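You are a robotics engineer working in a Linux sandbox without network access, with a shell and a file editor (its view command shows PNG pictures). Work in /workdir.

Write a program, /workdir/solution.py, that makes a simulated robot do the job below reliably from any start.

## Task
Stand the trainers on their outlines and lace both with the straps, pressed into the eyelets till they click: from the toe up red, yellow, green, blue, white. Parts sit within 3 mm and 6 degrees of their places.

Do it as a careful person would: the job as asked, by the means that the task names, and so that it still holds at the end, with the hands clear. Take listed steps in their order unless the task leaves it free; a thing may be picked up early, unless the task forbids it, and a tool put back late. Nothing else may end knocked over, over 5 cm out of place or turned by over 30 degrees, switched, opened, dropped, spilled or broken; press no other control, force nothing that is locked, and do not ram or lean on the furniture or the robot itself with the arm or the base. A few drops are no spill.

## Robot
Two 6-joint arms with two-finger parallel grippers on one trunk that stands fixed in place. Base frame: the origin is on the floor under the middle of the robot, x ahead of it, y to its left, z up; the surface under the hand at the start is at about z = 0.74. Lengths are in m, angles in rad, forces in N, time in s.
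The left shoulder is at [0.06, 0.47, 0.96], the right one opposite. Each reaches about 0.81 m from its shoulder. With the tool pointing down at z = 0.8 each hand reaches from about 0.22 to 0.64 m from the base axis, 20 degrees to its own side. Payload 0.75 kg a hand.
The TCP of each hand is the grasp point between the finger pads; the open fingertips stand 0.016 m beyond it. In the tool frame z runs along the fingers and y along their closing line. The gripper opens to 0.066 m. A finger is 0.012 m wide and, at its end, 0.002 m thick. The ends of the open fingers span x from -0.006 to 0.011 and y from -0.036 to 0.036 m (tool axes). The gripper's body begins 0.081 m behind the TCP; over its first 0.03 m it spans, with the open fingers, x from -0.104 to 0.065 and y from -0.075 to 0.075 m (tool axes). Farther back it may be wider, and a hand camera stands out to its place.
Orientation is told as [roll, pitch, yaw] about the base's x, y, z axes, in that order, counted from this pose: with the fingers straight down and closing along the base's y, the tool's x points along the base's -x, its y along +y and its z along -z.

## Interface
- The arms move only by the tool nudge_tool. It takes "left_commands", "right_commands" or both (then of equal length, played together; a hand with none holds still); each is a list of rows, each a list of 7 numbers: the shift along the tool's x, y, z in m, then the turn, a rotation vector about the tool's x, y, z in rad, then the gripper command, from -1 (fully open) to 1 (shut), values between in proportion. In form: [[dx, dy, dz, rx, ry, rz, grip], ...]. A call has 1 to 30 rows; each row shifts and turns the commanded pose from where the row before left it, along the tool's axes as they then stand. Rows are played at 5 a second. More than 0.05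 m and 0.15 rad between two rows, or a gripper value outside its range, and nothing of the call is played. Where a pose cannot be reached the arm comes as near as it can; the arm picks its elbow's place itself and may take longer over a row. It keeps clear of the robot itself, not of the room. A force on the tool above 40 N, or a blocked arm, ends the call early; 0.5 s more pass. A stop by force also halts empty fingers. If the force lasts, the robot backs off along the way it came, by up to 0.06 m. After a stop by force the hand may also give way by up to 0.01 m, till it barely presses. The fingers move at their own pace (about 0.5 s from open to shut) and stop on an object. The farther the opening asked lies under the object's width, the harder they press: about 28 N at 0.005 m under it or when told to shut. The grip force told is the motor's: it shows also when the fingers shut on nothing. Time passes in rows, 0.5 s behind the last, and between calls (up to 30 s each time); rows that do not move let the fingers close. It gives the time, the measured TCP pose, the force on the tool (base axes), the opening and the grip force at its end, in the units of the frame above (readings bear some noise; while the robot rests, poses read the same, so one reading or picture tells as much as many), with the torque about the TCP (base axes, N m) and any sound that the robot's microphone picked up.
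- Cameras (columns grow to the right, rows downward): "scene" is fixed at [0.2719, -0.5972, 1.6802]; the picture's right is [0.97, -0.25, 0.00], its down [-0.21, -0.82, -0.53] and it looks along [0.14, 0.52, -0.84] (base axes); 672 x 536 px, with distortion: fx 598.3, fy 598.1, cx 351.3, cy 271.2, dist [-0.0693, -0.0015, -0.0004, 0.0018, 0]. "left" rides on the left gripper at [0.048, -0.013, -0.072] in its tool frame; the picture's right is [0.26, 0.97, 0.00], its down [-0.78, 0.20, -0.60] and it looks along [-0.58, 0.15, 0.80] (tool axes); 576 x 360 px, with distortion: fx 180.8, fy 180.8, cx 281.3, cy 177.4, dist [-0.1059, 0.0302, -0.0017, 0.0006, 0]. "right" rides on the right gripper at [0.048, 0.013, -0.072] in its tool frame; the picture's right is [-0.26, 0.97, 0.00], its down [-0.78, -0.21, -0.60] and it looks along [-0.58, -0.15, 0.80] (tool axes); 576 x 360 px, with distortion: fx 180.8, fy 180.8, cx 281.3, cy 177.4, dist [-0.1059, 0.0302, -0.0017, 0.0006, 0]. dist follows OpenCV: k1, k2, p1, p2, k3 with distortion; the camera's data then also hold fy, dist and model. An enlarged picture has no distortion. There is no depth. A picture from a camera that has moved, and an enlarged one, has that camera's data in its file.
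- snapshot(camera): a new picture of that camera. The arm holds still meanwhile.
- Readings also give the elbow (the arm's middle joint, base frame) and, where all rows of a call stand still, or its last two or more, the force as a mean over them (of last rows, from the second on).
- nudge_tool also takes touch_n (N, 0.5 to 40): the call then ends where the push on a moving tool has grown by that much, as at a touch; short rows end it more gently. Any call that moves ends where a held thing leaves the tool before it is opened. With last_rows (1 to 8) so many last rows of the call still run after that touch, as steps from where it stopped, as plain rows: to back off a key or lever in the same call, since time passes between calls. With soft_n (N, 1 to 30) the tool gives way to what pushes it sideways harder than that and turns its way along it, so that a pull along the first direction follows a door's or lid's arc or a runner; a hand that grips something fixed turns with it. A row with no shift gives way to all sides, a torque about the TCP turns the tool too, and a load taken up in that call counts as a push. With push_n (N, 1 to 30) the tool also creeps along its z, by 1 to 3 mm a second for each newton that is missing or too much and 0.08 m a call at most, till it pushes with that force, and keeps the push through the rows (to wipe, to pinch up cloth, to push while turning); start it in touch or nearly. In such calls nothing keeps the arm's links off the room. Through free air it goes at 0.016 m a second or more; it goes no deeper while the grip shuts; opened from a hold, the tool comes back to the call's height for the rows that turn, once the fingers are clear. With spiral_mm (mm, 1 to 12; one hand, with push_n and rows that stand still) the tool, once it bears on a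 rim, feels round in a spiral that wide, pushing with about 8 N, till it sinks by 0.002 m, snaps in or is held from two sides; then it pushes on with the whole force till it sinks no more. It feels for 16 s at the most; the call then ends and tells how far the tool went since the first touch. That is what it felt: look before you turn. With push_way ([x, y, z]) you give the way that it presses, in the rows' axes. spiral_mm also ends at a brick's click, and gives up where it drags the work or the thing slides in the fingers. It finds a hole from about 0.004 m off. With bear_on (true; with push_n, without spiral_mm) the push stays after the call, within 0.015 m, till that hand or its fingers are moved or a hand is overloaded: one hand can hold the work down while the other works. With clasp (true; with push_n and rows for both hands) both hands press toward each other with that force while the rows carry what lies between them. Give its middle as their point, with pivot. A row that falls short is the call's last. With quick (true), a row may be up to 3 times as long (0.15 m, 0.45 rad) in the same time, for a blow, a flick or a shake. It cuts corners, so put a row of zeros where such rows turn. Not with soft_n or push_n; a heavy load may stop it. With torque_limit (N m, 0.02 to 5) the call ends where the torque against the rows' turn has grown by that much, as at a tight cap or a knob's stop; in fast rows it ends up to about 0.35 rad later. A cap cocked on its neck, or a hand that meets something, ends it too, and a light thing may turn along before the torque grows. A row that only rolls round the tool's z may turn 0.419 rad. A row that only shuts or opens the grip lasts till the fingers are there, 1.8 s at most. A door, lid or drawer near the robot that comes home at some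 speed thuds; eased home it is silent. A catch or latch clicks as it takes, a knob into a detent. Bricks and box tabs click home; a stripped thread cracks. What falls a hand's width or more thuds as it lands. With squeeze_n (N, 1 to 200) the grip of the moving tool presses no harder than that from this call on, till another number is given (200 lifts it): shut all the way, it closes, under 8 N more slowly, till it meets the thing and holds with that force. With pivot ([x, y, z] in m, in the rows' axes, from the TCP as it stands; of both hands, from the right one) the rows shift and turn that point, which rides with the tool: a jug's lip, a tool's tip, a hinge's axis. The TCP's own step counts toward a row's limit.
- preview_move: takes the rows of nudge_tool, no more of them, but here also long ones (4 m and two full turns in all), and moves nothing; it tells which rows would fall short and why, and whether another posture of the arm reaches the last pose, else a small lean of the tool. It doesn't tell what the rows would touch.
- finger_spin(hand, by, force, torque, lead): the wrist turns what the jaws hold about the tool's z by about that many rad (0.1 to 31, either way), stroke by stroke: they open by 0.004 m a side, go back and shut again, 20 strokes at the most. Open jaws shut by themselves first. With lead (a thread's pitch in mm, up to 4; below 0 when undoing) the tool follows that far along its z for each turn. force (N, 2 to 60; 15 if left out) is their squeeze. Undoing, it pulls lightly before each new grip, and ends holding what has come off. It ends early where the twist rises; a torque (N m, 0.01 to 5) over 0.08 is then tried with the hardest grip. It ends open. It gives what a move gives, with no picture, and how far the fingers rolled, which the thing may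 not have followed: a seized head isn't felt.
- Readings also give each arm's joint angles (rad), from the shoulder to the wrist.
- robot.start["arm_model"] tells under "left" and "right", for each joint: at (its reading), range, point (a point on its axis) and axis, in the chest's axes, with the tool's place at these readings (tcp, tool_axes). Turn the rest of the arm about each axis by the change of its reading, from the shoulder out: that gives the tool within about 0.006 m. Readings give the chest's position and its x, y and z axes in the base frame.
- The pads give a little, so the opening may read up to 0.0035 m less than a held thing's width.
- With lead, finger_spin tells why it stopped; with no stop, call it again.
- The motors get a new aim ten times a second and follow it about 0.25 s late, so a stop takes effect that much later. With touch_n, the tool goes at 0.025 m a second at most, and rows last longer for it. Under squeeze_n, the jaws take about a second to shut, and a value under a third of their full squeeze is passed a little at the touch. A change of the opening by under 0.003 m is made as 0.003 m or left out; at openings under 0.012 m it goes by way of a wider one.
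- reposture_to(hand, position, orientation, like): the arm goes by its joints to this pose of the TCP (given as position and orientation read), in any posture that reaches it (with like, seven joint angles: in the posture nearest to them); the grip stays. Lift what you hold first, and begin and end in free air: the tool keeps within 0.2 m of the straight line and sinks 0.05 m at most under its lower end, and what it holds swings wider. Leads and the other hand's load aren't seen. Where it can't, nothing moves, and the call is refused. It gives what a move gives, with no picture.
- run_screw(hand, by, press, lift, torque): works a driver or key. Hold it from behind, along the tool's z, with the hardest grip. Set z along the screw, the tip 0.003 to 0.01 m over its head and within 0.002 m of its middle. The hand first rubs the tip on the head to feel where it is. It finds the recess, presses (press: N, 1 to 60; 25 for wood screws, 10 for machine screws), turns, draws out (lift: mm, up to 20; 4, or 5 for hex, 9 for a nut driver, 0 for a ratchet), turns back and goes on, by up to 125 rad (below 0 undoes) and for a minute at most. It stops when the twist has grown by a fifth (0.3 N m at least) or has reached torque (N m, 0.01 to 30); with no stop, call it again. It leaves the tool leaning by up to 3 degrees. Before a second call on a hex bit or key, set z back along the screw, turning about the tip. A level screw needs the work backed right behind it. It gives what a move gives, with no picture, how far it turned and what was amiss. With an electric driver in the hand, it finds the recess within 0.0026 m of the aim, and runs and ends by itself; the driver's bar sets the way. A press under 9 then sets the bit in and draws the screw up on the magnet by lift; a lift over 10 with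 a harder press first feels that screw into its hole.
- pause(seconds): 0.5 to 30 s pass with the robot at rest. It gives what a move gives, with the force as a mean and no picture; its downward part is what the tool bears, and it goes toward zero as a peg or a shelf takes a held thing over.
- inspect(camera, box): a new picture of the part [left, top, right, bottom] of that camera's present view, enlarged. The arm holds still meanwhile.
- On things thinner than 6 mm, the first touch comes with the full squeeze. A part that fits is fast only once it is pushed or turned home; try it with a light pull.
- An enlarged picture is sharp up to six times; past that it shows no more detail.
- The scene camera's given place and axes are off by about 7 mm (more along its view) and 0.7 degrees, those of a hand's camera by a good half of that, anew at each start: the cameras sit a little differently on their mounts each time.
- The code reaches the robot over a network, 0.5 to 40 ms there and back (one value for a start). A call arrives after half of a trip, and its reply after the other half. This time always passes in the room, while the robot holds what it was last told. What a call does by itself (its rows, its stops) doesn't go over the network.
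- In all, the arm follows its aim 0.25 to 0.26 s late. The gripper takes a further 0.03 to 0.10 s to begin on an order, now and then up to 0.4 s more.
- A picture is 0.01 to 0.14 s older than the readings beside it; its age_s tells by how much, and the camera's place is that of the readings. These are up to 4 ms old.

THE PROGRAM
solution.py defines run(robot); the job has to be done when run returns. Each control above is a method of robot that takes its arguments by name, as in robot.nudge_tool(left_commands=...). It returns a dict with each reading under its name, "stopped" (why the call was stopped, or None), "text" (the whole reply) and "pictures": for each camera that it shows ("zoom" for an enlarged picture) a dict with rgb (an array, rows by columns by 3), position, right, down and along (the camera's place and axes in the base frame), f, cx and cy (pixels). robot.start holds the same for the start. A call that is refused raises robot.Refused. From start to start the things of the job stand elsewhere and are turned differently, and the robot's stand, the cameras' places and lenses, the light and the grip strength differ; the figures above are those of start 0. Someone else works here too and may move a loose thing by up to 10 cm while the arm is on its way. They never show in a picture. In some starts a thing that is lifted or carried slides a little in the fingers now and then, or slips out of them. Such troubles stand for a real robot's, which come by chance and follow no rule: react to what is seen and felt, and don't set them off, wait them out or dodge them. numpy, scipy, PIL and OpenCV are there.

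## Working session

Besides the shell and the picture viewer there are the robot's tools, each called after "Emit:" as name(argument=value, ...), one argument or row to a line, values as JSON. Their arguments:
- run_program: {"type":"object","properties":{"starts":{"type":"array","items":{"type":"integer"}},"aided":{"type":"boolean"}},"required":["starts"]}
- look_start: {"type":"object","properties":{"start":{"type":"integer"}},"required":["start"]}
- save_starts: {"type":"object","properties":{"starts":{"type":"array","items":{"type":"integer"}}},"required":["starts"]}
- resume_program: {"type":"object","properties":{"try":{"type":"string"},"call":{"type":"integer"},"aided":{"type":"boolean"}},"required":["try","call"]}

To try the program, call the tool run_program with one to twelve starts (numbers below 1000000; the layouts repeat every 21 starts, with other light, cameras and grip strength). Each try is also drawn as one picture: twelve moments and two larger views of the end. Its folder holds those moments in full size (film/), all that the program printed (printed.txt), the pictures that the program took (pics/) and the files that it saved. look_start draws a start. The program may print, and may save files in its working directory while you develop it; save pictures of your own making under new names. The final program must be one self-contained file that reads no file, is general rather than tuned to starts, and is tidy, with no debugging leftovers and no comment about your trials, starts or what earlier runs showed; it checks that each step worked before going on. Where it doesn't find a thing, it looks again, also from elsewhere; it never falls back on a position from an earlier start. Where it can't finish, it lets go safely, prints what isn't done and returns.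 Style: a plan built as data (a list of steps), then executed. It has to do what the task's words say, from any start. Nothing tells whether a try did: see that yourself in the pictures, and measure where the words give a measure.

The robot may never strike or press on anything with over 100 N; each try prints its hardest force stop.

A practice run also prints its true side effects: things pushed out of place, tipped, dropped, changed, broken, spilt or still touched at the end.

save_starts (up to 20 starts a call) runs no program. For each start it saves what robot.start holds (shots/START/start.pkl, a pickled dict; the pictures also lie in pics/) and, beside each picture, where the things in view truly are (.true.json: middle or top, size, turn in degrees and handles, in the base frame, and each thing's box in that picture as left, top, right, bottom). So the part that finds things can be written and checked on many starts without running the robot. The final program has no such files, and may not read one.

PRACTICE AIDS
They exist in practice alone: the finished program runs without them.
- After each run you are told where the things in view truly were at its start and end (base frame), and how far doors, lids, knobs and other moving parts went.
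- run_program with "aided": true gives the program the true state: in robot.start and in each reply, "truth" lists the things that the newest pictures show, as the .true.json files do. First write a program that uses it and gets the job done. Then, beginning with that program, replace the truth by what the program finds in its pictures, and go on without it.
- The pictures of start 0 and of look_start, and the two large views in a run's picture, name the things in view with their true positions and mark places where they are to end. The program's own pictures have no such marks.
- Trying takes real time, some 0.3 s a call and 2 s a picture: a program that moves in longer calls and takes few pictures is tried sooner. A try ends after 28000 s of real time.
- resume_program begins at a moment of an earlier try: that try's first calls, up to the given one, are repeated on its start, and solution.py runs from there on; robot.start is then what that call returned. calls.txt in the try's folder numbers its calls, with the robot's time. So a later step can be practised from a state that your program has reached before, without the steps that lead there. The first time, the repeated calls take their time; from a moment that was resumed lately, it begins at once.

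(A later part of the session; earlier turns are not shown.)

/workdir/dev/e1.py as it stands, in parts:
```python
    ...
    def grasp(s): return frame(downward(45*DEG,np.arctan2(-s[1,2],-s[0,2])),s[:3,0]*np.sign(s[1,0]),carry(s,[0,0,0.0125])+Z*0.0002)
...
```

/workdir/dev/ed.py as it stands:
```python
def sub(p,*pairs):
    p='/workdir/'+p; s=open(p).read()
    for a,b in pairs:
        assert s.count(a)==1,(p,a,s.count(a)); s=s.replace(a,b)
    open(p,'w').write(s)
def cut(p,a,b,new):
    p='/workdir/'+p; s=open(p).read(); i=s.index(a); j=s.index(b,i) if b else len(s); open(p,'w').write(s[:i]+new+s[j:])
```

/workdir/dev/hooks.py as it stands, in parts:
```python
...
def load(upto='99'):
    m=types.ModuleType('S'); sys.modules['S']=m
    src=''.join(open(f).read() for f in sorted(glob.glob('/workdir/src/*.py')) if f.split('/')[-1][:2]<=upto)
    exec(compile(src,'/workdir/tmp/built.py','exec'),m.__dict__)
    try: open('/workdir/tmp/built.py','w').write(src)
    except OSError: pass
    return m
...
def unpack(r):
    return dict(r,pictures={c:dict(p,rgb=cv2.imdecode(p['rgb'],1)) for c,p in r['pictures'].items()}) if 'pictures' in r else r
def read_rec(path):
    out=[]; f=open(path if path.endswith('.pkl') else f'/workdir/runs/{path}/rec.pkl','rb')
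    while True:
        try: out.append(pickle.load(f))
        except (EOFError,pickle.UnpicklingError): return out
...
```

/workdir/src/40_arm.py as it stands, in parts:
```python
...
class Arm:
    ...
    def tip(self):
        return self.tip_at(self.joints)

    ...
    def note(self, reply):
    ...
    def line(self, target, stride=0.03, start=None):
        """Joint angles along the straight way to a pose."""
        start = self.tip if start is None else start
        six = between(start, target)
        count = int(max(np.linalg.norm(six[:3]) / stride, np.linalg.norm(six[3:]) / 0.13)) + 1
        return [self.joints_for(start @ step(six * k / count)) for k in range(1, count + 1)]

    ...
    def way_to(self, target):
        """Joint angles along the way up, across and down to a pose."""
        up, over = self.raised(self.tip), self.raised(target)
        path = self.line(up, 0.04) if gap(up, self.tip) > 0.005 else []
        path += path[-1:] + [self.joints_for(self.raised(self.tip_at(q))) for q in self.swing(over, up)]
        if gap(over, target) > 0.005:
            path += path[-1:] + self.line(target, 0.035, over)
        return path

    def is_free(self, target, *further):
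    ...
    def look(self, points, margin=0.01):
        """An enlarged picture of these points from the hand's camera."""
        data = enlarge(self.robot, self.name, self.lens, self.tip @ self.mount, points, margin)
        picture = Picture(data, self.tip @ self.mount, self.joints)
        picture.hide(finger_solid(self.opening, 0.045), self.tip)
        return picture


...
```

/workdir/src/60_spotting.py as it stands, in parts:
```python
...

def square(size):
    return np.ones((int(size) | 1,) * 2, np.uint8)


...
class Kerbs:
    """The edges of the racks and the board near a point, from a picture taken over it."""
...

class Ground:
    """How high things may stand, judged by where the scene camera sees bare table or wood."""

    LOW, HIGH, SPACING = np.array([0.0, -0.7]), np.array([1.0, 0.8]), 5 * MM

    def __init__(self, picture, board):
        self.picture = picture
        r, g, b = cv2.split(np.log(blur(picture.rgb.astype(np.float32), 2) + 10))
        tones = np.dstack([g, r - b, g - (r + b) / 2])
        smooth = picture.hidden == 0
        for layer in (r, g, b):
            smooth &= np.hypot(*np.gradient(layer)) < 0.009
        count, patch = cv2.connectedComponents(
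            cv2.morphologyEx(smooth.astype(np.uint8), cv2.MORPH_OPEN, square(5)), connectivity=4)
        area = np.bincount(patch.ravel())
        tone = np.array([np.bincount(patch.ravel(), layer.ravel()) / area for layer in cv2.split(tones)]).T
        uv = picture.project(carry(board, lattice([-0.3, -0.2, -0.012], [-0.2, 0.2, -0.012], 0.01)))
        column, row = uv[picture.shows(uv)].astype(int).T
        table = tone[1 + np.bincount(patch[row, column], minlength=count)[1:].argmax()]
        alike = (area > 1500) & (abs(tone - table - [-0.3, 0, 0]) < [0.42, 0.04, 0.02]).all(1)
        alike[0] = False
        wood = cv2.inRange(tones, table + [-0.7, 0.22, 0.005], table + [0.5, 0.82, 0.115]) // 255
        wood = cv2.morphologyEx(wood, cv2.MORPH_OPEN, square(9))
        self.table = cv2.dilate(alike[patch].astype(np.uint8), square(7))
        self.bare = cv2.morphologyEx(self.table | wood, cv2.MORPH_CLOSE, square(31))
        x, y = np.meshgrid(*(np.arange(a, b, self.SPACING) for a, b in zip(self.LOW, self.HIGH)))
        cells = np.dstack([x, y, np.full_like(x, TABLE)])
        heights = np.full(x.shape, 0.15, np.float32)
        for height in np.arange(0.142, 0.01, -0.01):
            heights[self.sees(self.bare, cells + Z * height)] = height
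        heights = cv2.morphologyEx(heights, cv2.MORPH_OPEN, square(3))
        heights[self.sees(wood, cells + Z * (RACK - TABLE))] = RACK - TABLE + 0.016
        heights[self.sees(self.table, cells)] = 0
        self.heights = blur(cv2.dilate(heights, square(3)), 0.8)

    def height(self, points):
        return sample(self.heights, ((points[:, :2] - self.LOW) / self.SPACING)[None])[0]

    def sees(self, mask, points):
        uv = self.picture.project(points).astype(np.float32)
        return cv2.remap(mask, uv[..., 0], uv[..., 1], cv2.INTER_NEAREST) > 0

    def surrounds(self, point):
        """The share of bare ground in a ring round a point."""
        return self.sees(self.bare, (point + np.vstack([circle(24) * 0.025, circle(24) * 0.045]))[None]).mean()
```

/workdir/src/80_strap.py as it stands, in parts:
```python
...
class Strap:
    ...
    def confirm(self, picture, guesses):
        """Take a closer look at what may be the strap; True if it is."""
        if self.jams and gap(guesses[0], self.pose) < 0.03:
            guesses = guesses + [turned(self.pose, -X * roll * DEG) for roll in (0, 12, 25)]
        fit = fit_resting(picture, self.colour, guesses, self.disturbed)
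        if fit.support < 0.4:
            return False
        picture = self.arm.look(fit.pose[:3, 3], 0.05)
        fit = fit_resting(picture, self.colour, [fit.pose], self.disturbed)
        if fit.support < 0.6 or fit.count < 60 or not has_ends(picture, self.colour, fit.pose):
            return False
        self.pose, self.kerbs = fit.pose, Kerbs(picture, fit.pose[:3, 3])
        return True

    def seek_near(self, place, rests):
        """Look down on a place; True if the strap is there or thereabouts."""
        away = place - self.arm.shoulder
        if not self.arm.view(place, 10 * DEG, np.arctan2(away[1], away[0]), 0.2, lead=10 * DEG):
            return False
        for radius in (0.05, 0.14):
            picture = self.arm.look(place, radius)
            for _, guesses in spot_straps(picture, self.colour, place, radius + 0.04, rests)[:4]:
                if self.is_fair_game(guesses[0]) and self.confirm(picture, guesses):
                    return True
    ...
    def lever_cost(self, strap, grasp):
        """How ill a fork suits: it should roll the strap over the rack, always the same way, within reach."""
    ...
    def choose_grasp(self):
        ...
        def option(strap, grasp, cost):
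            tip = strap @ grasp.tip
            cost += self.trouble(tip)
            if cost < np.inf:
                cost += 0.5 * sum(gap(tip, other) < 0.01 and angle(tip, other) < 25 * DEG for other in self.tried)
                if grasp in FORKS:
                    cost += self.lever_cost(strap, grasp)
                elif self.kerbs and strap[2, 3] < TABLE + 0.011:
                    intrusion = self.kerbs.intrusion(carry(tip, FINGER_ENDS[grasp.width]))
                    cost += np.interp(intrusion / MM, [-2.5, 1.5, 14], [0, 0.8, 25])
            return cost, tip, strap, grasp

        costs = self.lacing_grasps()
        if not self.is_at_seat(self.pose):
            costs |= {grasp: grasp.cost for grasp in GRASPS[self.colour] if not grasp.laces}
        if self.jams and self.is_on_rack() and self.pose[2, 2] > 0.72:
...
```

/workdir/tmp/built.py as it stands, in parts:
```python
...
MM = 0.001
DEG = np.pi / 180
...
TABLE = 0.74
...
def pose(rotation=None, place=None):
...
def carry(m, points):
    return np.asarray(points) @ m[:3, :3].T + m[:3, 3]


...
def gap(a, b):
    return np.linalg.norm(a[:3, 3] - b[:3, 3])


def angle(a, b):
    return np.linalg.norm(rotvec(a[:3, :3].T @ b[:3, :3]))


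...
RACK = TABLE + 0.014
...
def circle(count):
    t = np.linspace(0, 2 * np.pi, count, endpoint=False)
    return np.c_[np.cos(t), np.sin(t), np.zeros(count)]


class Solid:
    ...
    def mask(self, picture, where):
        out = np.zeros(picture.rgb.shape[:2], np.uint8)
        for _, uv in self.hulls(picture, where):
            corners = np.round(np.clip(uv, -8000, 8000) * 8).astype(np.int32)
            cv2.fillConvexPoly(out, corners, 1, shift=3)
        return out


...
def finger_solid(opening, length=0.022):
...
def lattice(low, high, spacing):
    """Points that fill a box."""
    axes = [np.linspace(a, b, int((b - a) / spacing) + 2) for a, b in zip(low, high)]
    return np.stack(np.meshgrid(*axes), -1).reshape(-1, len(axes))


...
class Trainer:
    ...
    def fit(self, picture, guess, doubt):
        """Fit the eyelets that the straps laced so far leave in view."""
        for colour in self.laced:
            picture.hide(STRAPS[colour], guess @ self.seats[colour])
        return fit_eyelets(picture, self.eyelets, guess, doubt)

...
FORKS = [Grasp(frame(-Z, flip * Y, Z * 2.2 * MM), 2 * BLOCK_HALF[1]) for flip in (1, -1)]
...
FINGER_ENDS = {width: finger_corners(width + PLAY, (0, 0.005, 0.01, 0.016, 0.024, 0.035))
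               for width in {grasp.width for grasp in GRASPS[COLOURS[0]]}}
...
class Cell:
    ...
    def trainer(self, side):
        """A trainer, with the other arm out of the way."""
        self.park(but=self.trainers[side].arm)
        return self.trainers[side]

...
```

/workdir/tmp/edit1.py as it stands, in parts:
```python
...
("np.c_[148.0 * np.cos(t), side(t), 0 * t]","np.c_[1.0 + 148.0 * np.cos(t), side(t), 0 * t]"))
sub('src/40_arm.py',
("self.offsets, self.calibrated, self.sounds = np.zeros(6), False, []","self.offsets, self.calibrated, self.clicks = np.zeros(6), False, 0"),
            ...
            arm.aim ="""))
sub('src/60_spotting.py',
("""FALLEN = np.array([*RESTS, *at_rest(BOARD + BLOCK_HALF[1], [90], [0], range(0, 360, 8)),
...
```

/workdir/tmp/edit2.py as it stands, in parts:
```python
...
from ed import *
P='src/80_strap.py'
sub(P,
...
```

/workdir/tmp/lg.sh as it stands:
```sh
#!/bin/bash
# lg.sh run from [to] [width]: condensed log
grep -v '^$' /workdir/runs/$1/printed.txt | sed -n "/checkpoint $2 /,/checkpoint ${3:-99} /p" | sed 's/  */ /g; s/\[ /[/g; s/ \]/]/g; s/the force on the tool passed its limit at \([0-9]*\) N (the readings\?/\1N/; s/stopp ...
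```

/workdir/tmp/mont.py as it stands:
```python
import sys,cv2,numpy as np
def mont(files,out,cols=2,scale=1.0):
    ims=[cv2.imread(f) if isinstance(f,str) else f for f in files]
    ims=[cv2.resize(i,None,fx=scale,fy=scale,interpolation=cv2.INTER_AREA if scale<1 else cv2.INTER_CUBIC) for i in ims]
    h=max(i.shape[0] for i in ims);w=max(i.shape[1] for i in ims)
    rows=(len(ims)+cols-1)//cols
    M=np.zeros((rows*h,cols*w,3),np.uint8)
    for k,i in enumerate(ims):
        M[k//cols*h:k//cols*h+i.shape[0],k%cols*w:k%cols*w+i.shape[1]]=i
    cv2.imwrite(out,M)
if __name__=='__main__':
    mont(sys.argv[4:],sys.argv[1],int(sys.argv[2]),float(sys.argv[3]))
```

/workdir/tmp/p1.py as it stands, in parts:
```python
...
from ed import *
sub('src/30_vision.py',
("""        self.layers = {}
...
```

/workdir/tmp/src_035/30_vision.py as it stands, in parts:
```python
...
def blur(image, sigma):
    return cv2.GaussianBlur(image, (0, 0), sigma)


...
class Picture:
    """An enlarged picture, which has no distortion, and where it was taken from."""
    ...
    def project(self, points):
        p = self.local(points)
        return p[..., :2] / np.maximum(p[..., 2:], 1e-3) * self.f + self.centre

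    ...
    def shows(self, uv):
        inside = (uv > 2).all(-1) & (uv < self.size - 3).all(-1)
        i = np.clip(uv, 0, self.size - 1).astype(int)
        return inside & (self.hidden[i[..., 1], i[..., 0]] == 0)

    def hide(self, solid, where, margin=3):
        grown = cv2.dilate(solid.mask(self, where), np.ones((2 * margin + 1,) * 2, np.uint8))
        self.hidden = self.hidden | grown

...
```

```bash
cd /workdir; cat tmp/choose.py; ls runs/058_start1/*.pkl
```

```text
"""replay from each checkpoint to the first choice of grasp"""
import sys; sys.path.insert(0,'/workdir/dev')
from hooks import *; from tracer import gname,where
S=load()
class Done(BaseException): pass
class Rep:
    Refused=ValueError
    def __init__(s,R,k): s.R,s.k=R,k; s.start=unpack(R[0][2])
    def __getattr__(s,name):
        def call(**kw):
            s.k+=1
            if s.k>=len(s.R) or s.R[s.k][0]!=name: raise Done
            return unpack(s.R[s.k][2])
        return call
def cf(s,options):
    o=sorted((x for x in options if x[0]<np.inf),key=lambda x:x[0]); seen=set(); out=[]
    for c,tip,st,g in o:
        n=gname(S,g); kind=n.split()[0]
        if kind not in seen: seen.add(kind); out.append(f'{c:.2f} {n}')
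    print(run[4:],s.name[:6],s.arm.name,where(S,s.pose),'|',' | '.join(out[:3]),flush=True); raise Done
S.Strap.cheapest_free=cf
for run in sys.argv[1:]:
    R=read_rec(run)
    for f in sorted(glob.glob(f'/workdir/runs/{run}/ck*pkl'))[6:16]:
        c,k=pickle.load(open(f,'rb')); rob=Rep(R,int(f.split('call')[1].split('_')[0])); c.robot=rob
        for a in c.arms.values(): a.robot=rob; a.clicks=0
        try: s=c.straps[S.PLAN[k][1:]]; c.trainer(S.PLAN[k][1]); s.lace()
        except (Done,S.Failed): pass
runs/058_start1/ck07_call126_t112.70.pkl
runs/058_start1/moves.pkl
runs/058_start1/rec.pkl
runs/058_start1/scene001.pkl
runs/058_start1/scene057.pkl
runs/058_start1/scene062.pkl
runs/058_start1/scene114.pkl
```

```bash
cd /workdir; tmp/lg.sh 058_start5 7 99 120 | grep -v 'track True\|is_free' | head -64; cat tmp/sum.sh; ls runs | tr '\n' ' ' | cut -c1-2500
```

```text
== checkpoint 7 call 125 t 110.7
107s scene_hints blue strap of the left trainer [[(0.507), (-0.362)], [(0.433), (-0.562)], [(0.398), (-0.52)]]
116s confirm True sup 0.98/129 [0.509 -0.364 0.754] yaw84 up[-0.01 0. 1.]
 grasp L-ends slant46 lean0 flip1 askew0 trouble 0.00 kerb -8.0 jams 0
127s pinch True w15.0
128s note right stop r3 40N F [-2.2 -1.1 2.1]
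128s ease 30 -> 2.5
128s lift False w15.0
135s confirm True sup 0.98/130 [0.509 -0.364 0.754] yaw84 up[-0.04 0. 1.]
 grasp S-fork slant0 lean-0 flip1 askew0 trouble 0.00 kerb -2.1 jams 1
146s pinch True w8.0
148s note right stop r6 40N F [4.4 -0.5 5.8]
148s ease 33 -> 3.2
148s lift False w8.0
151s ease 25 -> 29.7
156s confirm True sup 0.96/128 [0.509 -0.364 0.755] yaw83 up[-0.01 0. 1.]
 grasp S-fork slant0 lean-0 flip1 askew0 trouble 0.00 kerb -3.0 jams 2
167s pinch True w7.8
174s note right stop r2 40N F [2. 1.7 -5.]
178s note right stop r2 43N F [2.2 1.4 -2.]
183s note right stop r2 40N F [0.6 0. 0.6]
184s note right stop r2 40N F [2.2 -0.2 5.3]
185s note right stop r2 40N F [0.7 -0.3 -1.9]
193s lever None w8.0
195s note right stop r6 40N F [9.2 1.9 1.]
195s ease 36 -> 4.1
196s note right stop r6 40N F [-1.8 -1.2 -3.1]
196s ease 36 -> 8.0
198s note right stop r5 the held thing left the tool F [3.8 0.7 0.8]
198s ease 36 -> 31.7
198s lift False w0.0
202s ease 24 -> 28.3
206s confirm True sup 0.94/130 [0.514 -0.364 0.757] yaw83 up[0.15 -0. 0.99]
 grasp S-fork slant0 lean-0 flip1 askew0 trouble 0.00 kerb -3.7 jams 3
217s pinch True w8.0
223s note right stop r2 40N F [-4. 1. -2.3]
224s note right stop r2 40N F [0.9 0.2 3.3]
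226s note right stop r2 40N F [-3.1 0.4 1.]
237s lever None w8.5
239s note right stop r5 44N F [-1.5 -0.2 0.8]
239s ease 39 -> 1.7
239s lift False w8.0
242s ease 23 -> 27.2
247s confirm True sup 0.85/128 [0.519 -0.364 0.758] yaw84 up[0.41 -0. 0.91]
 grasp S-fork slant0 lean-0 flip-1 askew0 trouble 0.00 kerb -3.4 jams 4
258s pinch True w7.8
260s note right stop r2 40N F [-7.3 -1.9 -0.4]
267s note right stop r2 40N F [-5.4 -0.3 1.4]
271s note right stop r2 40N F [-10.7 -0.5 -2.3]
276s lever None w8.7
278s note right stop r7 40N F [-0.4 -1.2 0.8]
278s ease 42 -> 5.8
280s note right stop r7 40N F [1.9 -0.1 -2.]
280s ease 42 -> 10.3
282s note right stop r7 the held thing left the tool F [-10.7 -0.7 -1.2]
282s ease 42 -> 41.9
282s lift False w0.0
285s ease 21 -> 28.8
285s seek_near False [0.518 -0.363 0.74]
291s scene_hints blue strap of the left trainer [[(0.499), (-0.356)], [(0.394), (-0.529)], [(0.422), (-0.571)]]
299s confirm True sup 0.94/127 [0.498 -0.361 0.761] yaw63 up[0.19 0. 0.98]
 grasp S-fork slant0 lean-0 flip1 askew0 trouble 0.00 kerb -7.2 jams 5
311s pinch True w7.8
325s lever None w7.8
#!/bin/bash
for r in "$@"; do echo "## $r"; grep -v '^$' /workdir/runs/$r/printed.txt | grep -E 'FAILED|False|stopped|None$|thud|RSS|Error|resuming' | grep -v 'press None\|find_fingers' | sed 's/  */ /g; s/\[ /[/g; s/ \]/]/g; s/the force on the tool passed its limit at 40 N (the readings/40N/' | cut -c1-130; done
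002_start1 003_start0 004_start0 005_start0 006_start0 006_start7 007_start0 008_start0 008_start4 009_start0 010_start0 011_start0 012_start0 013_start0 013_start12 013_start7 014_start0 015_start12 015_start13 015_start17 015_start18 015_start4 015_start8 016_start18 017_start18 018_start0 018_start1 019_start0 019_start1 019_start2 019_start3 020_start1 021_start21 021_start22 021_start24 021_start25 021_start33 021_start34 021_start38 022_start21 023_start21 024_start21 025_start21 026_start21 027_start21 028_start12 028_start26 028_start33 028_start47 028_start5 028_start54 028_start68 028_start75 029_start12 029_start14 029_start18 029_start26 029_start5 030_start12 030_start14 030_start18 030_start26 030_start5 031_start14 031_start18 031_start26 031_start29 031_start35 031_start39 031_start5 031_start8 032_start14 032_start18 032_start35 032_start39 033_start18 033_start39 034_start18 034_start39 035_start18 035_start21 035_start22 035_start33 035_start34 035_start4 035_start5 035_start8 036_start8 037_start8 038_start8 039_start8 040_start8 041_start8 042_start8 043_start8 044_start8 045_start8 046_start8 047_start8 048_start8 049_start8 050_start8 051_start8 052_start8 053_start8 054_start8 055_start8 056_start8 057_start10 057_start11 057_start15 057_start16 057_start2 057_start3 057_start6 057_start9 058_start1 058_start12 058_start13 058_start15 058_start3 058_start4 058_start5 058_start8 
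```

```bash
cd /workdir; tmp/lg.sh 035_start5 13 14 120 | grep -v 'track True\|is_free' | head -44; ls runs/058_start5 | grep '^o' | tail -22 | tr '\n' ' '
```

```text
== checkpoint 13 call 463 t 551.2 lace right green
556s scene_hints blue strap of the left trainer [[(0.505), (-0.362)], [(0.432), (-0.561)], [(0.399), (-0.52)]]
561s confirm True sup 0.98/129 [0.509 -0.365 0.754] yaw83 up[-0.01 0. 1.]
 grasp L-ends slant46 lean0 flip1 askew0 trouble 0.00 kerb -7.9 jams 0
572s pinch True w15.0
573s note right stop r3 40N F [-2.3 -0.9 1.]
573s ease 30 -> 2.4
573s lift False w15.0
580s confirm True sup 0.98/129 [0.51 -0.364 0.755] yaw83 up[0.02 0. 1.]
 grasp S-fork slant0 lean-0 flip1 askew0 trouble 0.00 kerb -2.5 jams 1
592s pinch True w7.8
593s note right stop r6 40N F [0.2 -2.9 7.3]
593s ease 33 -> 4.0
593s lift False w8.0
601s confirm True sup 0.97/128 [0.51 -0.364 0.755] yaw-97 up[0.06 0.01 1.]
 grasp S-fork slant0 lean-0 flip1 askew0 trouble 0.00 kerb -2.3 jams 2
613s pinch True w7.8
619s note right stop r2 40N F [1. 0.6 3.3]
631s lever None w8.3
632s note right stop r6 44N F [4.4 1.1 -2.4]
632s ease 36 -> 2.9
632s lift False w8.0
640s confirm True sup 0.88/125 [0.514 -0.364 0.757] yaw84 up[0.31 -0. 0.95]
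ATTEMPT FAILED the blue strap of the left trainer is out of reach
642s confirm True sup 0.87/125 [0.514 -0.364 0.757] yaw84 up[0.31 -0. 0.95]
ATTEMPT FAILED the blue strap of the left trainer is out of reach
645s confirm True sup 0.87/125 [0.515 -0.364 0.758] yaw84 up[0.3 -0. 0.95]
ATTEMPT FAILED the blue strap of the left trainer is out of reach
STEP FAILED ('lace', 'left', 'blue') the blue strap of the left trainer is out of reach
RSS MB 323 cpu 90.684315
o061_135s_blue_seek98.jpg o062_141s_blue_track92.jpg o063_142s_blue_track92.jpg o064_144s_blue_track85.jpg o065_156s_blue_seek96.jpg o066_162s_blue_track90.jpg o067_163s_blue_track86.jpg o068_164s_blue_track85.jpg o069_206s_blue_seek94.jpg o070_212s_blue_track91.jpg o071_213s_blue_track88.jpg o072_214s_blue_track92.jpg o073_247s_blue_seek85.jpg o074_252s_blue_track98.jpg o075_253s_blue_track94.jpg o076_254s_blue_track93.jpg o077_255s_blue_track91.jpg o078_scene.jpg o079_299s_blue_seek94.jpg o080_306s_blue_track86.jpg o081_307s_blue_track89.jpg o082_308s_blue_track90.jpg 
```

```bash
cd /workdir; python tmp/mont.py tmp/m.png 3 0.8 runs/058_start5/o061* runs/058_start5/o069* runs/058_start5/o073* runs/058_start5/o077* runs/058_start5/o079* runs/058_start5/o082*
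```

```text
(no output)
```

View /workdir/tmp/m.png

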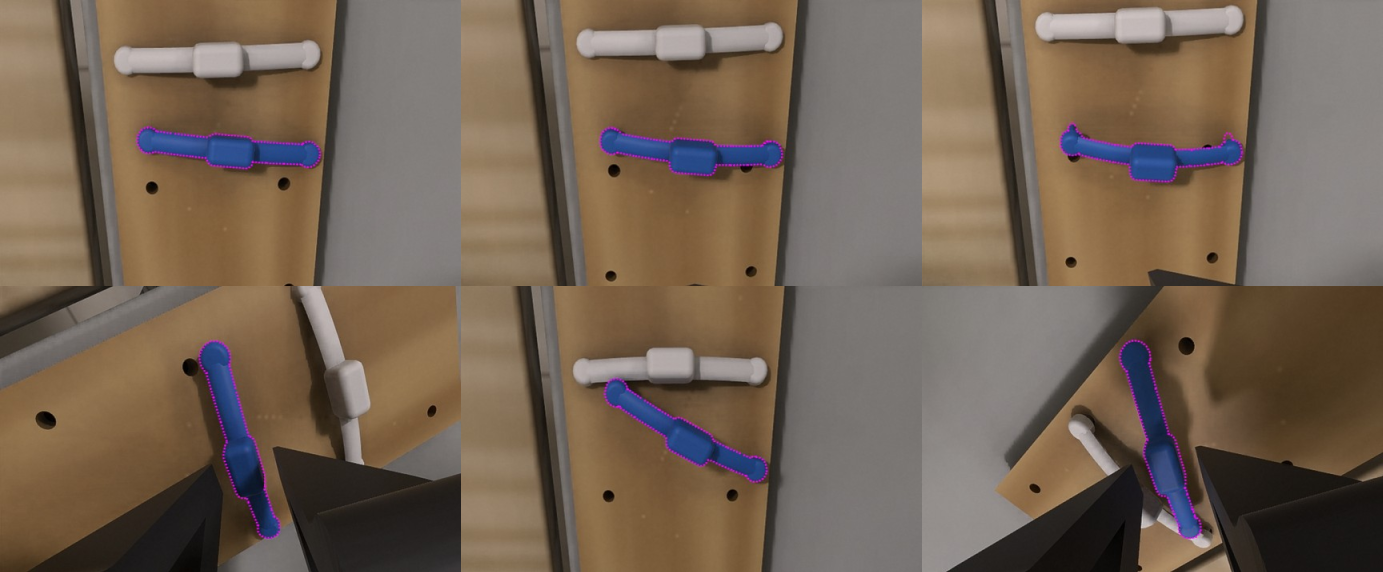

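```bash
cd /workdir; sed -i 's/^try: s=c.straps\[S.PLAN\[k\]\[1:\]\]; c.trainer(S.PLAN\[k\]\[1\]); s.lace()/job=tuple(sys.argv[3:5]) or S.PLAN[k][1:]\ntry: s=c.straps[job]; c.trainer(job[0]); s.lace()/' tmp/choose2.py; python tmp/choose2.py 058_start1 07 right green 2>&1 | tail -45 | cut -c1-160; ls runs/058_start1 | grep '^o' | sed -n '61,75p' | tr '\n' ' '
```

```text
11.52 L-ends slant46 lean0 flip1 askew0 x0 trouble 2.25 strain 0.00 kerb 5.9 hand 0.28 n 22
11.60 L-ends slant46 lean0 flip-1 askew0 x0 trouble 4.32 strain 0.00 kerb 4.7 hand 2.05 n 35
11.72 S-ends slant44 lean0 flip-1 askew0 x0 trouble 4.15 strain 0.00 kerb 4.8 hand 2.07 n 35
12.68 S-ends slant44 lean0 flip1 askew0 x0 trouble 2.74 strain 0.00 kerb 6.1 hand 0.70 n 31
14.45 S-pin slant60 lean0 flip-1 askew22 x27 trouble 13.67 strain 0.00 kerb -7.5 hand 5.42 n 40
16.27 S-pin slant60 lean0 flip-1 askew10 x27 trouble 15.63 strain 0.00 kerb -8.9 hand 6.19 n 47
17.23 S-pin slant60 lean0 flip1 askew22 x27 trouble 16.44 strain 0.00 kerb -5.7 hand 8.40 n 45
20.38 S-pin slant60 lean0 flip1 askew10 x27 trouble 19.74 strain 0.00 kerb -8.0 hand 10.34 n 45
21.58 S-pin slant60 lean0 flip-1 askew15 x27 trouble 20.94 strain 0.00 kerb -6.2 hand 12.21 n 69
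22.16 S-pin slant60 lean0 flip-1 askew13 x27 trouble 21.38 strain 0.00 kerb -6.4 hand 10.48 n 57
35.61 S-hgt slant90 lean-28 flip-1 askew22 x-1 trouble 20.62 strain 0.00 kerb 8.5 hand 11.72 n 50
37.22 S-band slant93 lean-12 flip-1 askew20 x15 trouble 35.61 strain 0.00 kerb 1.5 hand 27.67 n 94
37.27 S-hgt slant90 lean-28 flip1 askew10 x-1 trouble 23.59 strain 0.14 kerb 7.9 hand 13.02 n 68
39.43 S-band slant93 lean-12 flip1 askew10 x15 trouble 38.03 strain 0.00 kerb 1.4 hand 26.80 n 110
[[ 0  2  3  3  3  3  3  3  3  3  3  3  3  3  3  3  3  3  3  3  3]
 [ 1  2  3  3  3  3  3  3  3  3  3  3  3  3  3  3  3  3  3  3  3]
 [ 4  5  5  3  3  3  3  3  3  3  3  3  3  3  3  3  3  3  3  3  3]
 [14 15 13  6  6  6  6  6  6  6  6  6  6  5  3  3  3  3  3  3  3]
 [15 15 15 15 15 15 15 15 15 15 15 15 15 14  5  3  3  3  3  3  3]
 [15 15 15 15 15 15 15 15 15 15 15 15 15 15  5  1  1  1  1  1  1]
 [15 15 15 15 15 15 15 15 15 15 15 15 15 15  6  1  1  1  1  1  1]
 [15 15 15 15 15 15 15 15 15 15 15 15 15 15  9  1  0  0  1  1  1]
 [15 15 15 15 15 15 15 15 15 15 15 15 15 15 13  3  0  0  0  1  1]
 [15 15 15 15 15 15 15 15 15 15 15 15 15 15 14  8  2  0  0  1  1]
 [15 15 15 15 15 15 15 15 15 15 15 15 15 15 15  9  2  0  0  1  1]
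 [15 15 15 15 15 15 15 15 15 15 15 15 15 15 15  9  3  0  0  0  0]
 [15 15 15 15 15 15 15 15 15 15 15 15 15 15 15 10  5  0  0  0  0]
 [15 15 15 15 15 15 15 15 15 15 15 15 15 15 15 13  6  2  0  0  0]
 [15 15 15 15 15 15 15 15 15 15 15 15 15 15 15 13  6  2  0  0  0]]
o061_119s_green_seek12.jpg o062_scene.jpg o063_136s_green_seek16.jpg o064_136s_green_seek25.jpg o065_136s_green_seek9.jpg o066_136s_green_seek11.jpg o067_138s_green_seek5.jpg o068_138s_green_seek20.jpg o069_138s_green_seek20.jpg o070_138s_green_seek15.jpg o071_141s_green_seek15.jpg o072_141s_green_seek15.jpg o073_141s_green_seek17.jpg o074_141s_green_seek22.jpg o075_146s_green_seek26.jpg 
```

```bash
cd /workdir; tmp/lg.sh 058_start1 7 99 130 | grep -v 'track True\|is_free' | head -24; ls runs/058_start1 | grep '^o' | sed -n '76,95p' | tr '\n' ' '; python tmp/mont.py tmp/m.png 1 0.8 runs/058_start1/o057_scene.jpg
```

```text
== checkpoint 7 call 126 t 112.7
109s scene_hints green strap of the right trainer [[(0.522), (0.557)], [(0.387), (0.528)], [(0.737), (0.508)]]
119s confirm False sup 0.17/24 [0.529 0.498 0.744] yaw-160 up[-0.34 0.94 0.]
119s confirm False sup 0.36/27 [0.521 0.482 0.744] yaw-104 up[-0.97 0.24 0.]
119s confirm False sup 0.21/12 [0.488 0.677 0.754] yaw165 up[0. 0. 1.]
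119s confirm False sup 0.12/8 [0.458 0.671 0.754] yaw38 up[0. 0. 1.]
119s seek_near False [0.522 0.557 0.754]
126s scene_hints green strap of the right trainer [[(0.522), (0.557)], [(0.387), (0.528)], [(0.737), (0.508)], [(0.468), (0.317)]]
136s confirm False sup 0.16/23 [0.528 0.499 0.744] yaw-160 up[-0.34 0.94 0.]
136s confirm False sup 0.25/15 [0.532 0.498 0.744] yaw-152 up[-0.47 0.88 0.]
136s confirm False sup 0.09/6 [0.456 0.668 0.754] yaw45 up[0. 0. 1.]
136s confirm False sup 0.11/7 [0.474 0.702 0.744] yaw40 up[0.64 -0.77 0.]
136s seek_near False [0.522 0.557 0.754]
138s confirm False sup 0.05/9 [0.39 0.481 0.754] yaw128 up[0. 0. 1.]
138s confirm False sup 0.20/10 [0.48 0.669 0.744] yaw24 up[0.41 -0.91 0.]
138s confirm False sup 0.20/12 [0.395 0.495 0.754] yaw90 up[0. 0. 1.]
138s confirm False sup 0.15/6 [0.547 0.503 0.744] yaw-40 up[-0.64 -0.77 0.]
138s seek_near False [0.387 0.528 0.754]
141s confirm False sup 0.15/17 [0.746 0.532 0.754] yaw30 up[0. 0. 1.]
141s confirm False sup 0.15/8 [0.784 0.531 0.754] yaw38 up[0. 0. 1.]
141s confirm False sup 0.17/13 [0.739 0.406 0.744] yaw-32 up[-0.53 -0.85 0.]
141s confirm False sup 0.22/11 [0.747 0.535 0.754] yaw23 up[0. 0. 1.]
141s seek_near False [0.737 0.508 0.744]
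144s seek_near False [0.663 0.206 0.74]
o076_146s_green_seek21.jpg o077_149s_green_seek94.jpg o078_154s_green_track85.jpg o079_155s_green_track88.jpg o080_156s_green_track85.jpg o081_168s_green_seek98.jpg o082_174s_green_track6.jpg o083_179s_green_seek96.jpg o084_186s_green_track18.jpg o085_191s_green_seek97.jpg o086_197s_green_track88.jpg o087_198s_green_track86.jpg o088_199s_green_track90.jpg o089_211s_green_seek97.jpg o090_217s_green_track9.jpg o091_222s_green_seek98.jpg o092_228s_green_track87.jpg o093_229s_green_track84.jpg o094_231s_green_track87.jpg o095_232s_green_track86.jpg 
```

View /workdir/tmp/m.png

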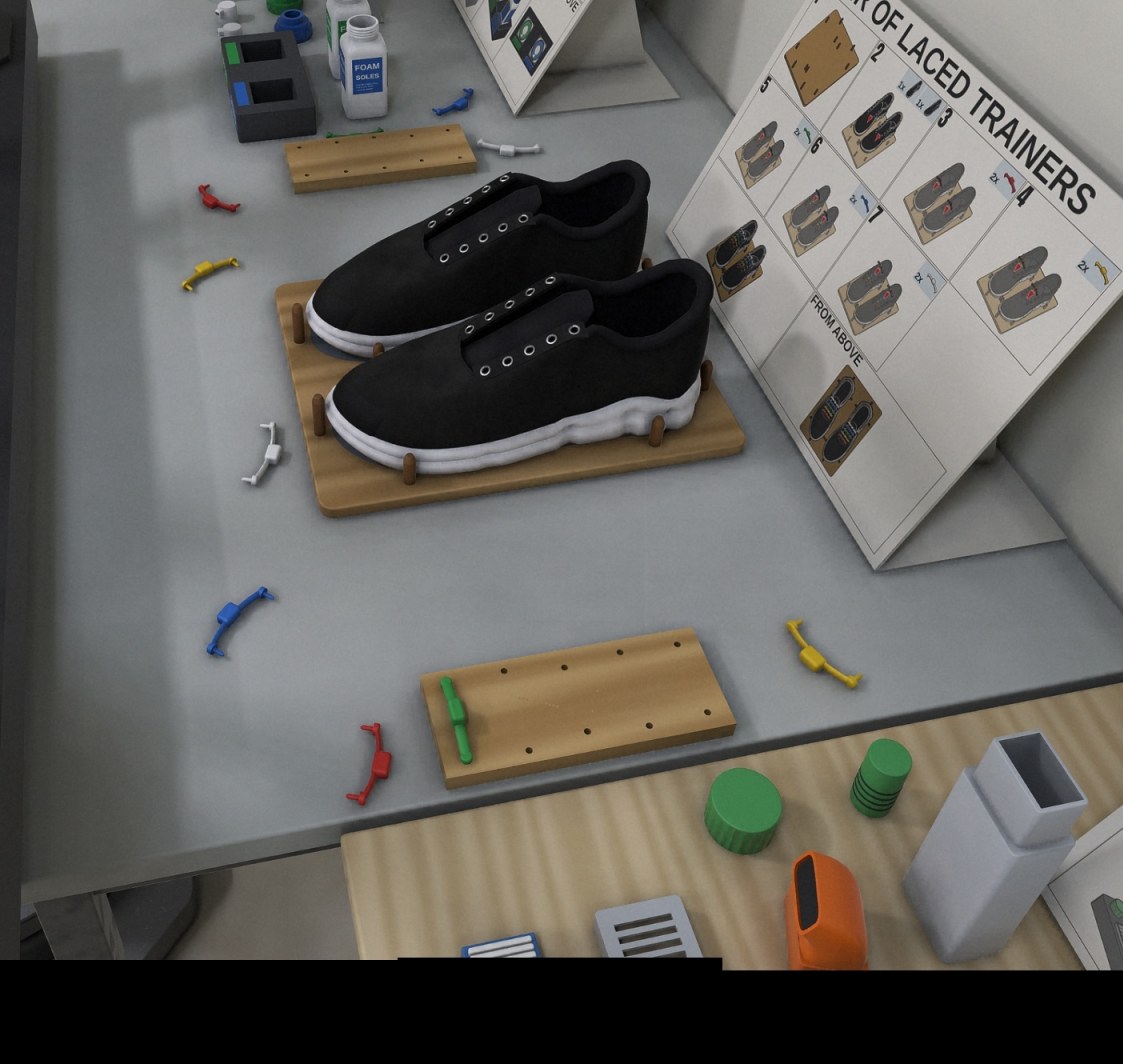

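```bash
cd /workdir; cat dev/hooks.py | head -70; cat > tmp/wide.py <<'E'
import sys; sys.path.insert(0,'/workdir/dev')
from hooks import *
R=read_rec(sys.argv[1]); t=0; out=[]
for i,(n,k,r) in enumerate(R):
    t=r.get('t',t)
    if n=='inspect' and float(sys.argv[2])<=t<=float(sys.argv[3]) and k['camera']!='scene':
        z=unpack(r)['pictures']['zoom']; print(i,t,k['box'],round(z['f'])); cv2.imwrite(f'/workdir/tmp/w{i}.png',z['rgb'][...,::-1])
E
python tmp/wide.py 058_start1 143 150
```

```text
"""development hooks: save pictures with overlays, log moves"""
import sys,glob,types,pickle,time,cv2,numpy as np
np.set_printoptions(precision=4,suppress=True,linewidth=200)
def load(upto='99'):
    m=types.ModuleType('S'); sys.modules['S']=m
    src=''.join(open(f).read() for f in sorted(glob.glob('/workdir/src/*.py')) if f.split('/')[-1][:2]<=upto)
    exec(compile(src,'/workdir/tmp/built.py','exec'),m.__dict__)
    try: open('/workdir/tmp/built.py','w').write(src)
    except OSError: pass
    return m
N=[0]
def overlay(S,pic,items,name,save=True):
    im=pic.rgb[...,::-1].copy()
    for shape,where in items:
        P,n=shape.outline(pic,where)
        uv=pic.project(S.carry(where,P))
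        for u in uv[pic.shows(uv)]: cv2.circle(im,tuple((u*8).astype(int)),5,(255,0,255),-1,cv2.LINE_AA,3)
    N[0]+=1
    if save: cv2.imwrite(f'o{N[0]:03d}_{name}.jpg',im,[1,90])
    return im
def six(S,a,b):
    d=S.between(a,b); return f'{(d[:3]*1e3).round(1)} {np.degrees(d[3:]).round(1)}'
def truthT(S,t,flip=1):
    R=S.rot(S.Z*np.radians(t['yaw']))@(S.rot(S.X*flip*np.pi/2) if t['tilt']>45 else np.eye(3))
    return S.pose(R,np.array(t['centre'])-R@[0,0,.0032])
class Rec:
    """records every call; optionally replays the first n calls of an earlier record"""
    def __init__(s,robot,replay=None,n=0):
        s.robot=robot; s.out=open('rec.pkl','wb'); s.k=0; s.n=n; s.Refused=getattr(robot,'Refused',Exception)
        s.old=read_rec(replay) if replay else None
        s.start=unpack(s.old[0][2]) if replay else robot.start
        s.put('start',{},s.start)
    def put(s,name,kw,r):
        if 'pictures' in r: r=dict(r,pictures={c:dict(p,rgb=cv2.imencode('.png',p['rgb'],[cv2.IMWRITE_PNG_COMPRESSION,1])[1]) for c,p in r['pictures'].items()})
        pickle.dump((name,kw,r),s.out); s.out.flush()
    def __getattr__(s,name):
        def call(**kw):
            s.k+=1
            if s.k<=s.n:
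                assert s.old[s.k][0]==name,(s.k,name,s.old[s.k][0]); pickle.dump(s.old[s.k],s.out); return unpack(s.old[s.k][2])
            r=getattr(s.robot,name)(**kw); s.put(name,kw,r); return r
        return call
def unpack(r):
    return dict(r,pictures={c:dict(p,rgb=cv2.imdecode(p['rgb'],1)) for c,p in r['pictures'].items()}) if 'pictures' in r else r
def read_rec(path):
    out=[]; f=open(path if path.endswith('.pkl') else f'/workdir/runs/{path}/rec.pkl','rb')
    while True:
        try: out.append(pickle.load(f))
        except (EOFError,pickle.UnpicklingError): return out
def plot(series,size=(260,200),title=''):
    """series: list of (x,y,bgr)"""
    im=np.full((size[1],size[0],3),255,np.uint8); xs=np.concatenate([s[0] for s in series]); ys=np.concatenate([s[1] for s in series])
    fx=lambda x:(10+(np.array(x)-xs.min())/(np.ptp(xs)+1e-9)*(size[0]-20)).astype(int); fy=lambda y:(size[1]-15-(np.array(y)-ys.min())/(np.ptp(ys)+1e-9)*(size[1]-35)).astype(int)
    cv2.line(im,(int(fx(0)),0),(int(fx(0)),999),(200,)*3); cv2.line(im,(0,int(fy(0))),(999,int(fy(0))),(200,)*3)
    for x,y,c in series:
        for u,v in zip(fx(x),fy(y)): cv2.circle(im,(int(u),int(v)),2,c,-1)
    cv2.putText(im,f'{title} y {ys.min():.1f}..{ys.max():.1f}',(2,11),0,.38,(0,0,0)); cv2.putText(im,f'x {xs.min():.1f}..{xs.max():.1f}',(2,size[1]-3),0,.38,(0,0,0)); cv2.rectangle(im,(0,0),(size[0]-1,size[1]-1),(0,0,0))
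    return im
sys.path.insert(0,'/workdir/tmp')
from mont import mont

def guarded(f):
    def g(*a,**k):
        import traceback
        try: f(*a,**k)
        except Exception: print(traceback.format_exc())
        print('\n'*2500)
    return g
class Hybrid:
    """replays a record from call k up to call n, then goes on with the live robot"""
155 144.4 [218, 48, 326, 116] 862
156 144.4 [128, 0, 418, 181] 327
159 146.2 [215, 55, 328, 126] 836
160 146.2 [117, 0, 428, 195] 304
163 148.6 [218, 50, 329, 120] 843
164 148.6 [212, 73, 320, 140] 904
```

```bash
cd /workdir; python tmp/mont.py tmp/m.png 2 1 tmp/w160.png tmp/w164.png
```

```text
(no output)
```

View /workdir/tmp/m.png

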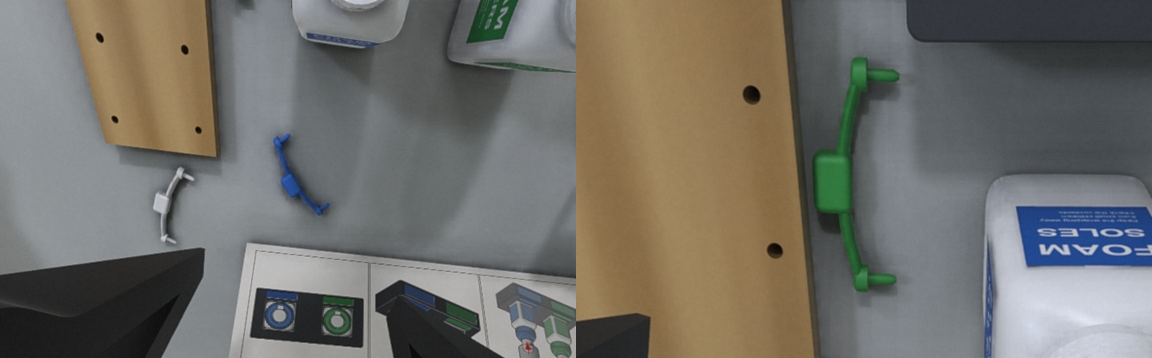

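```bash
cd /workdir; cp -r src tmp/src_058; cat > tmp/ed1.py <<'E'
import sys; sys.path.insert(0,'dev')
from ed import *
cut('src/60_spotting.py','class Ground:','    def height(self, points):','''class Ground:
    """How high things may stand, judged by where the cameras see bare table or wood."""

    LOW, HIGH, SPACING = np.array([0.0, -0.7]), np.array([1.0, 0.8]), 5 * MM

    def __init__(self, picture, board):
        x, y = np.meshgrid(*(np.arange(a, b, self.SPACING) for a, b in zip(self.LOW, self.HIGH)))
        self.cells, self.heights = np.dstack([x, y, np.full_like(x, TABLE)]), np.full(x.shape, 0.15, np.float32)
        self.picture = picture
        self.bare = self.carve(picture, carry(board, lattice([-0.3, -0.2, -0.012], [-0.2, 0.2, -0.012], 0.01)))

    def carve(self, picture, probes):
        """Lower the heights by a picture in which these points are mostly bare; returns what is bare in it."""
        r, g, b = cv2.split(np.log(blur(picture.rgb.astype(np.float32), 2) + 10))
        tones = np.dstack([g, r - b, g - (r + b) / 2])
        smooth = picture.hidden == 0
        for layer in (r, g, b):
            smooth &= np.hypot(*np.gradient(layer)) < 0.009
        count, patch = cv2.connectedComponents(
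            cv2.morphologyEx(smooth.astype(np.uint8), cv2.MORPH_OPEN, square(5)), connectivity=4)
        area = np.bincount(patch.ravel())
        tone = np.array([np.bincount(patch.ravel(), layer.ravel()) / area for layer in cv2.split(tones)]).T
        uv = picture.project(probes)
        column, row = uv[picture.shows(uv)].astype(int).T
        votes = np.bincount(patch[row, column], 1 - picture.layer("wood")[row, column], count)
        table_tone = tone[1 + votes[1:].argmax()]
        alike = (area > 1500) & (abs(tone - table_tone - [-0.3, 0, 0]) < [0.42, 0.04, 0.02]).all(1)
        alike[0] = False
        wood = cv2.inRange(tones, table_tone + [-0.7, 0.22, 0.005], table_tone + [0.5, 0.82, 0.115]) // 255
        wood = cv2.morphologyEx(wood, cv2.MORPH_OPEN, square(9))
        table = cv2.dilate(alike[patch].astype(np.uint8), square(7))
        bare = cv2.morphologyEx(table | wood, cv2.MORPH_CLOSE, square(31))
        heights = np.full_like(self.heights, 0.15)
        for height in np.arange(0.142, 0.01, -0.01):
            heights[picture.sees(bare, self.cells + Z * height)] = height
        heights = cv2.morphologyEx(heights, cv2.MORPH_OPEN, square(3))
        heights[picture.sees(wood, self.cells + Z * (RACK - TABLE))] = RACK - TABLE + 0.016
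        heights[picture.sees(table, self.cells)] = 0
        self.heights = np.minimum(self.heights, blur(cv2.dilate(heights, square(3)), 0.8))
        return bare

''')
sub('src/60_spotting.py',('''    def sees(self, mask, points):
        uv = self.picture.project(points).astype(np.float32)
        return cv2.remap(mask, uv[..., 0], uv[..., 1], cv2.INTER_NEAREST) > 0

''',''),('''        return self.sees(self.bare, (point + np.vstack([circle(24) * 0.025, circle(24) * 0.045]))[None]).mean()''','''        return self.picture.sees(self.bare, (point + SURROUNDINGS)[None]).mean()'''),
('''

def square(size):''','''SURROUNDINGS = np.vstack([circle(24) * radius for radius in (0.025, 0.045)])


def square(size):'''))
sub('src/30_vision.py',('''    def hide(self, solid''','''    def sees(self, mask, points):
        """Whether each of a grid of points falls on a mask."""
        uv = self.project(points).astype(np.float32)
        return cv2.remap(mask, uv[..., 0], uv[..., 1], cv2.INTER_NEAREST) > 0

    def hide(self, solid'''))
sub('src/80_strap.py',('''        self.pose, self.kerbs = fit.pose, Kerbs(picture, fit.pose[:3, 3])
        return True
''','''        self.pose, self.kerbs = fit.pose, Kerbs(picture, fit.pose[:3, 3])
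        self.look_round()
        return True

    def look_round(self):
        """See what stands round a strap on the table, where the scene camera cannot."""
        ground, to_scene = self.cell.ground, self.trainer.to_scene
        if self.pose[2, 3] < RACK and ground.height(carry(to_scene @ self.pose, self.solid.points)).max() > 0.06:
            picture = self.arm.look(self.pose[:3, 3], 0.14)
            picture.pose = to_scene @ picture.pose
            ground.carve(picture, carry(to_scene, self.pose[:3, 3] + SURROUNDINGS))
'''),
('''                cost += 0.5 * sum(gap(tip, other) < 0.01 and angle(tip, other) < 25 * DEG for other in self.tried)
                if grasp in FORKS:
                    cost += self.lever_cost(strap, grasp)
                elif self.kerbs and strap[2, 3] < TABLE + 0.011:
                    intrusion = self.kerbs.intrusion(carry(tip, FINGER_ENDS[grasp.width]))
                    cost += np.interp(intrusion / MM, [-2.5, 1.5, 14], [0, 0.8, 25])
''','''                if self.kerbs and strap[2, 3] < TABLE + 0.011:
                    intrusion = self.kerbs.intrusion(carry(tip, FINGER_ENDS[grasp.width]))
                    cost += np.interp(intrusion / MM, [-2.5, 1.5, 14], [0, 0.8, 25])
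                cost += (0.5 + 0.2 * cost) * sum(gap(tip, other) < 0.01 and angle(tip, other) < 25 * DEG
                                                 for other in self.tried)
                if grasp in FORKS:
                    cost += self.lever_cost(strap, grasp)
'''))
sub('src/40_arm.py',('''            path += path[-1:] + self.line(target, 0.035, over)
        return path
''','''            path += path[-1:] + self.line(target, 0.035, over)
        return list(np.clip(path, *self.limits))
'''))
E
python tmp/ed1.py; cat > tmp/carve.py <<'E'
import sys; sys.path.insert(0,'/workdir/dev')
from hooks import *
S=load(); run='058_start1'; R=read_rec(run)
c,k=pickle.load(open(glob.glob(f'runs/{run}/ck07*')[0],'rb'))
g=S.Ground(c.scene,c.board); print('same as before',abs(g.heights-c.ground.heights).max())
a=c.arms['left']; tr=c.trainers['right']; ims=[]
for i,p in ((160,[.62,.37,.744]),(156,[.663,.206,.744])):
    j=i
    while R[j][0]!='nudge_tool': j-=1
    a.note(R[j][2]); z=unpack(R[i][2])['pictures']['zoom']; pic=S.Picture(z,tr.to_scene@a.tip@a.mount); pic.hide(S.finger_solid(a.opening,.045),tr.to_scene@a.tip)
    h0=g.heights.copy(); b=g.carve(pic,p+S.SURROUNDINGS)
    im=pic.rgb[...,::-1].copy(); im[b>0,1]=255; ims.append(im)
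H=lambda h:cv2.resize(cv2.cvtColor(np.uint8(h[160:250,70:170]/.15*255),cv2.COLOR_GRAY2BGR),(400,360),interpolation=0)
cv2.imwrite('tmp/m.png',np.hstack([ims[0],H(c.ground.heights),H(g.heights)]))
E
python tmp/carve.py
```

```text
same as before 0.0Traceback (most recent call last):
  File "/workdir/tmp/carve.py", line 14, in <module>
    cv2.imwrite('tmp/m.png',np.hstack([ims[0],H(c.ground.heights),H(g.heights)]))
                            ~~~~~~~~~^^^^^^^^^^^^^^^^^^^^^^^^^^^^^^^^^^^^^^^^^^^
    return _nx.concatenate(arrs, 1, dtype=dtype, casting=casting)
           ~~~~~~~~~~~~~~~^^^^^^^^^^^^^^^^^^^^^^^^^^^^^^^^^^^^^^^
ValueError: all the input array dimensions except for the concatenation axis must match exactly, but along dimension 0, the array at index 0 has size 358 and the array at index 1 has size 360
```

View /workdir/tmp/m.png

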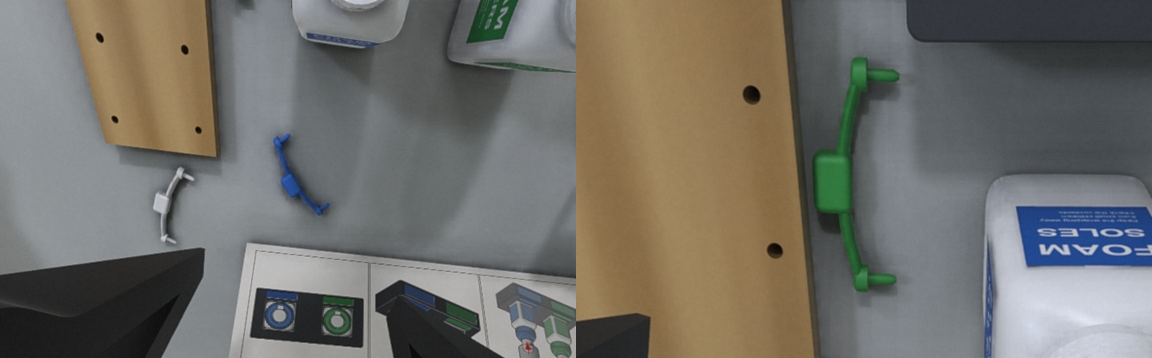

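```bash
cd /workdir; sed -i 's/(400,360)/(400,358)/' tmp/carve.py; python tmp/carve.py
```

```text
same as before 0.0
```

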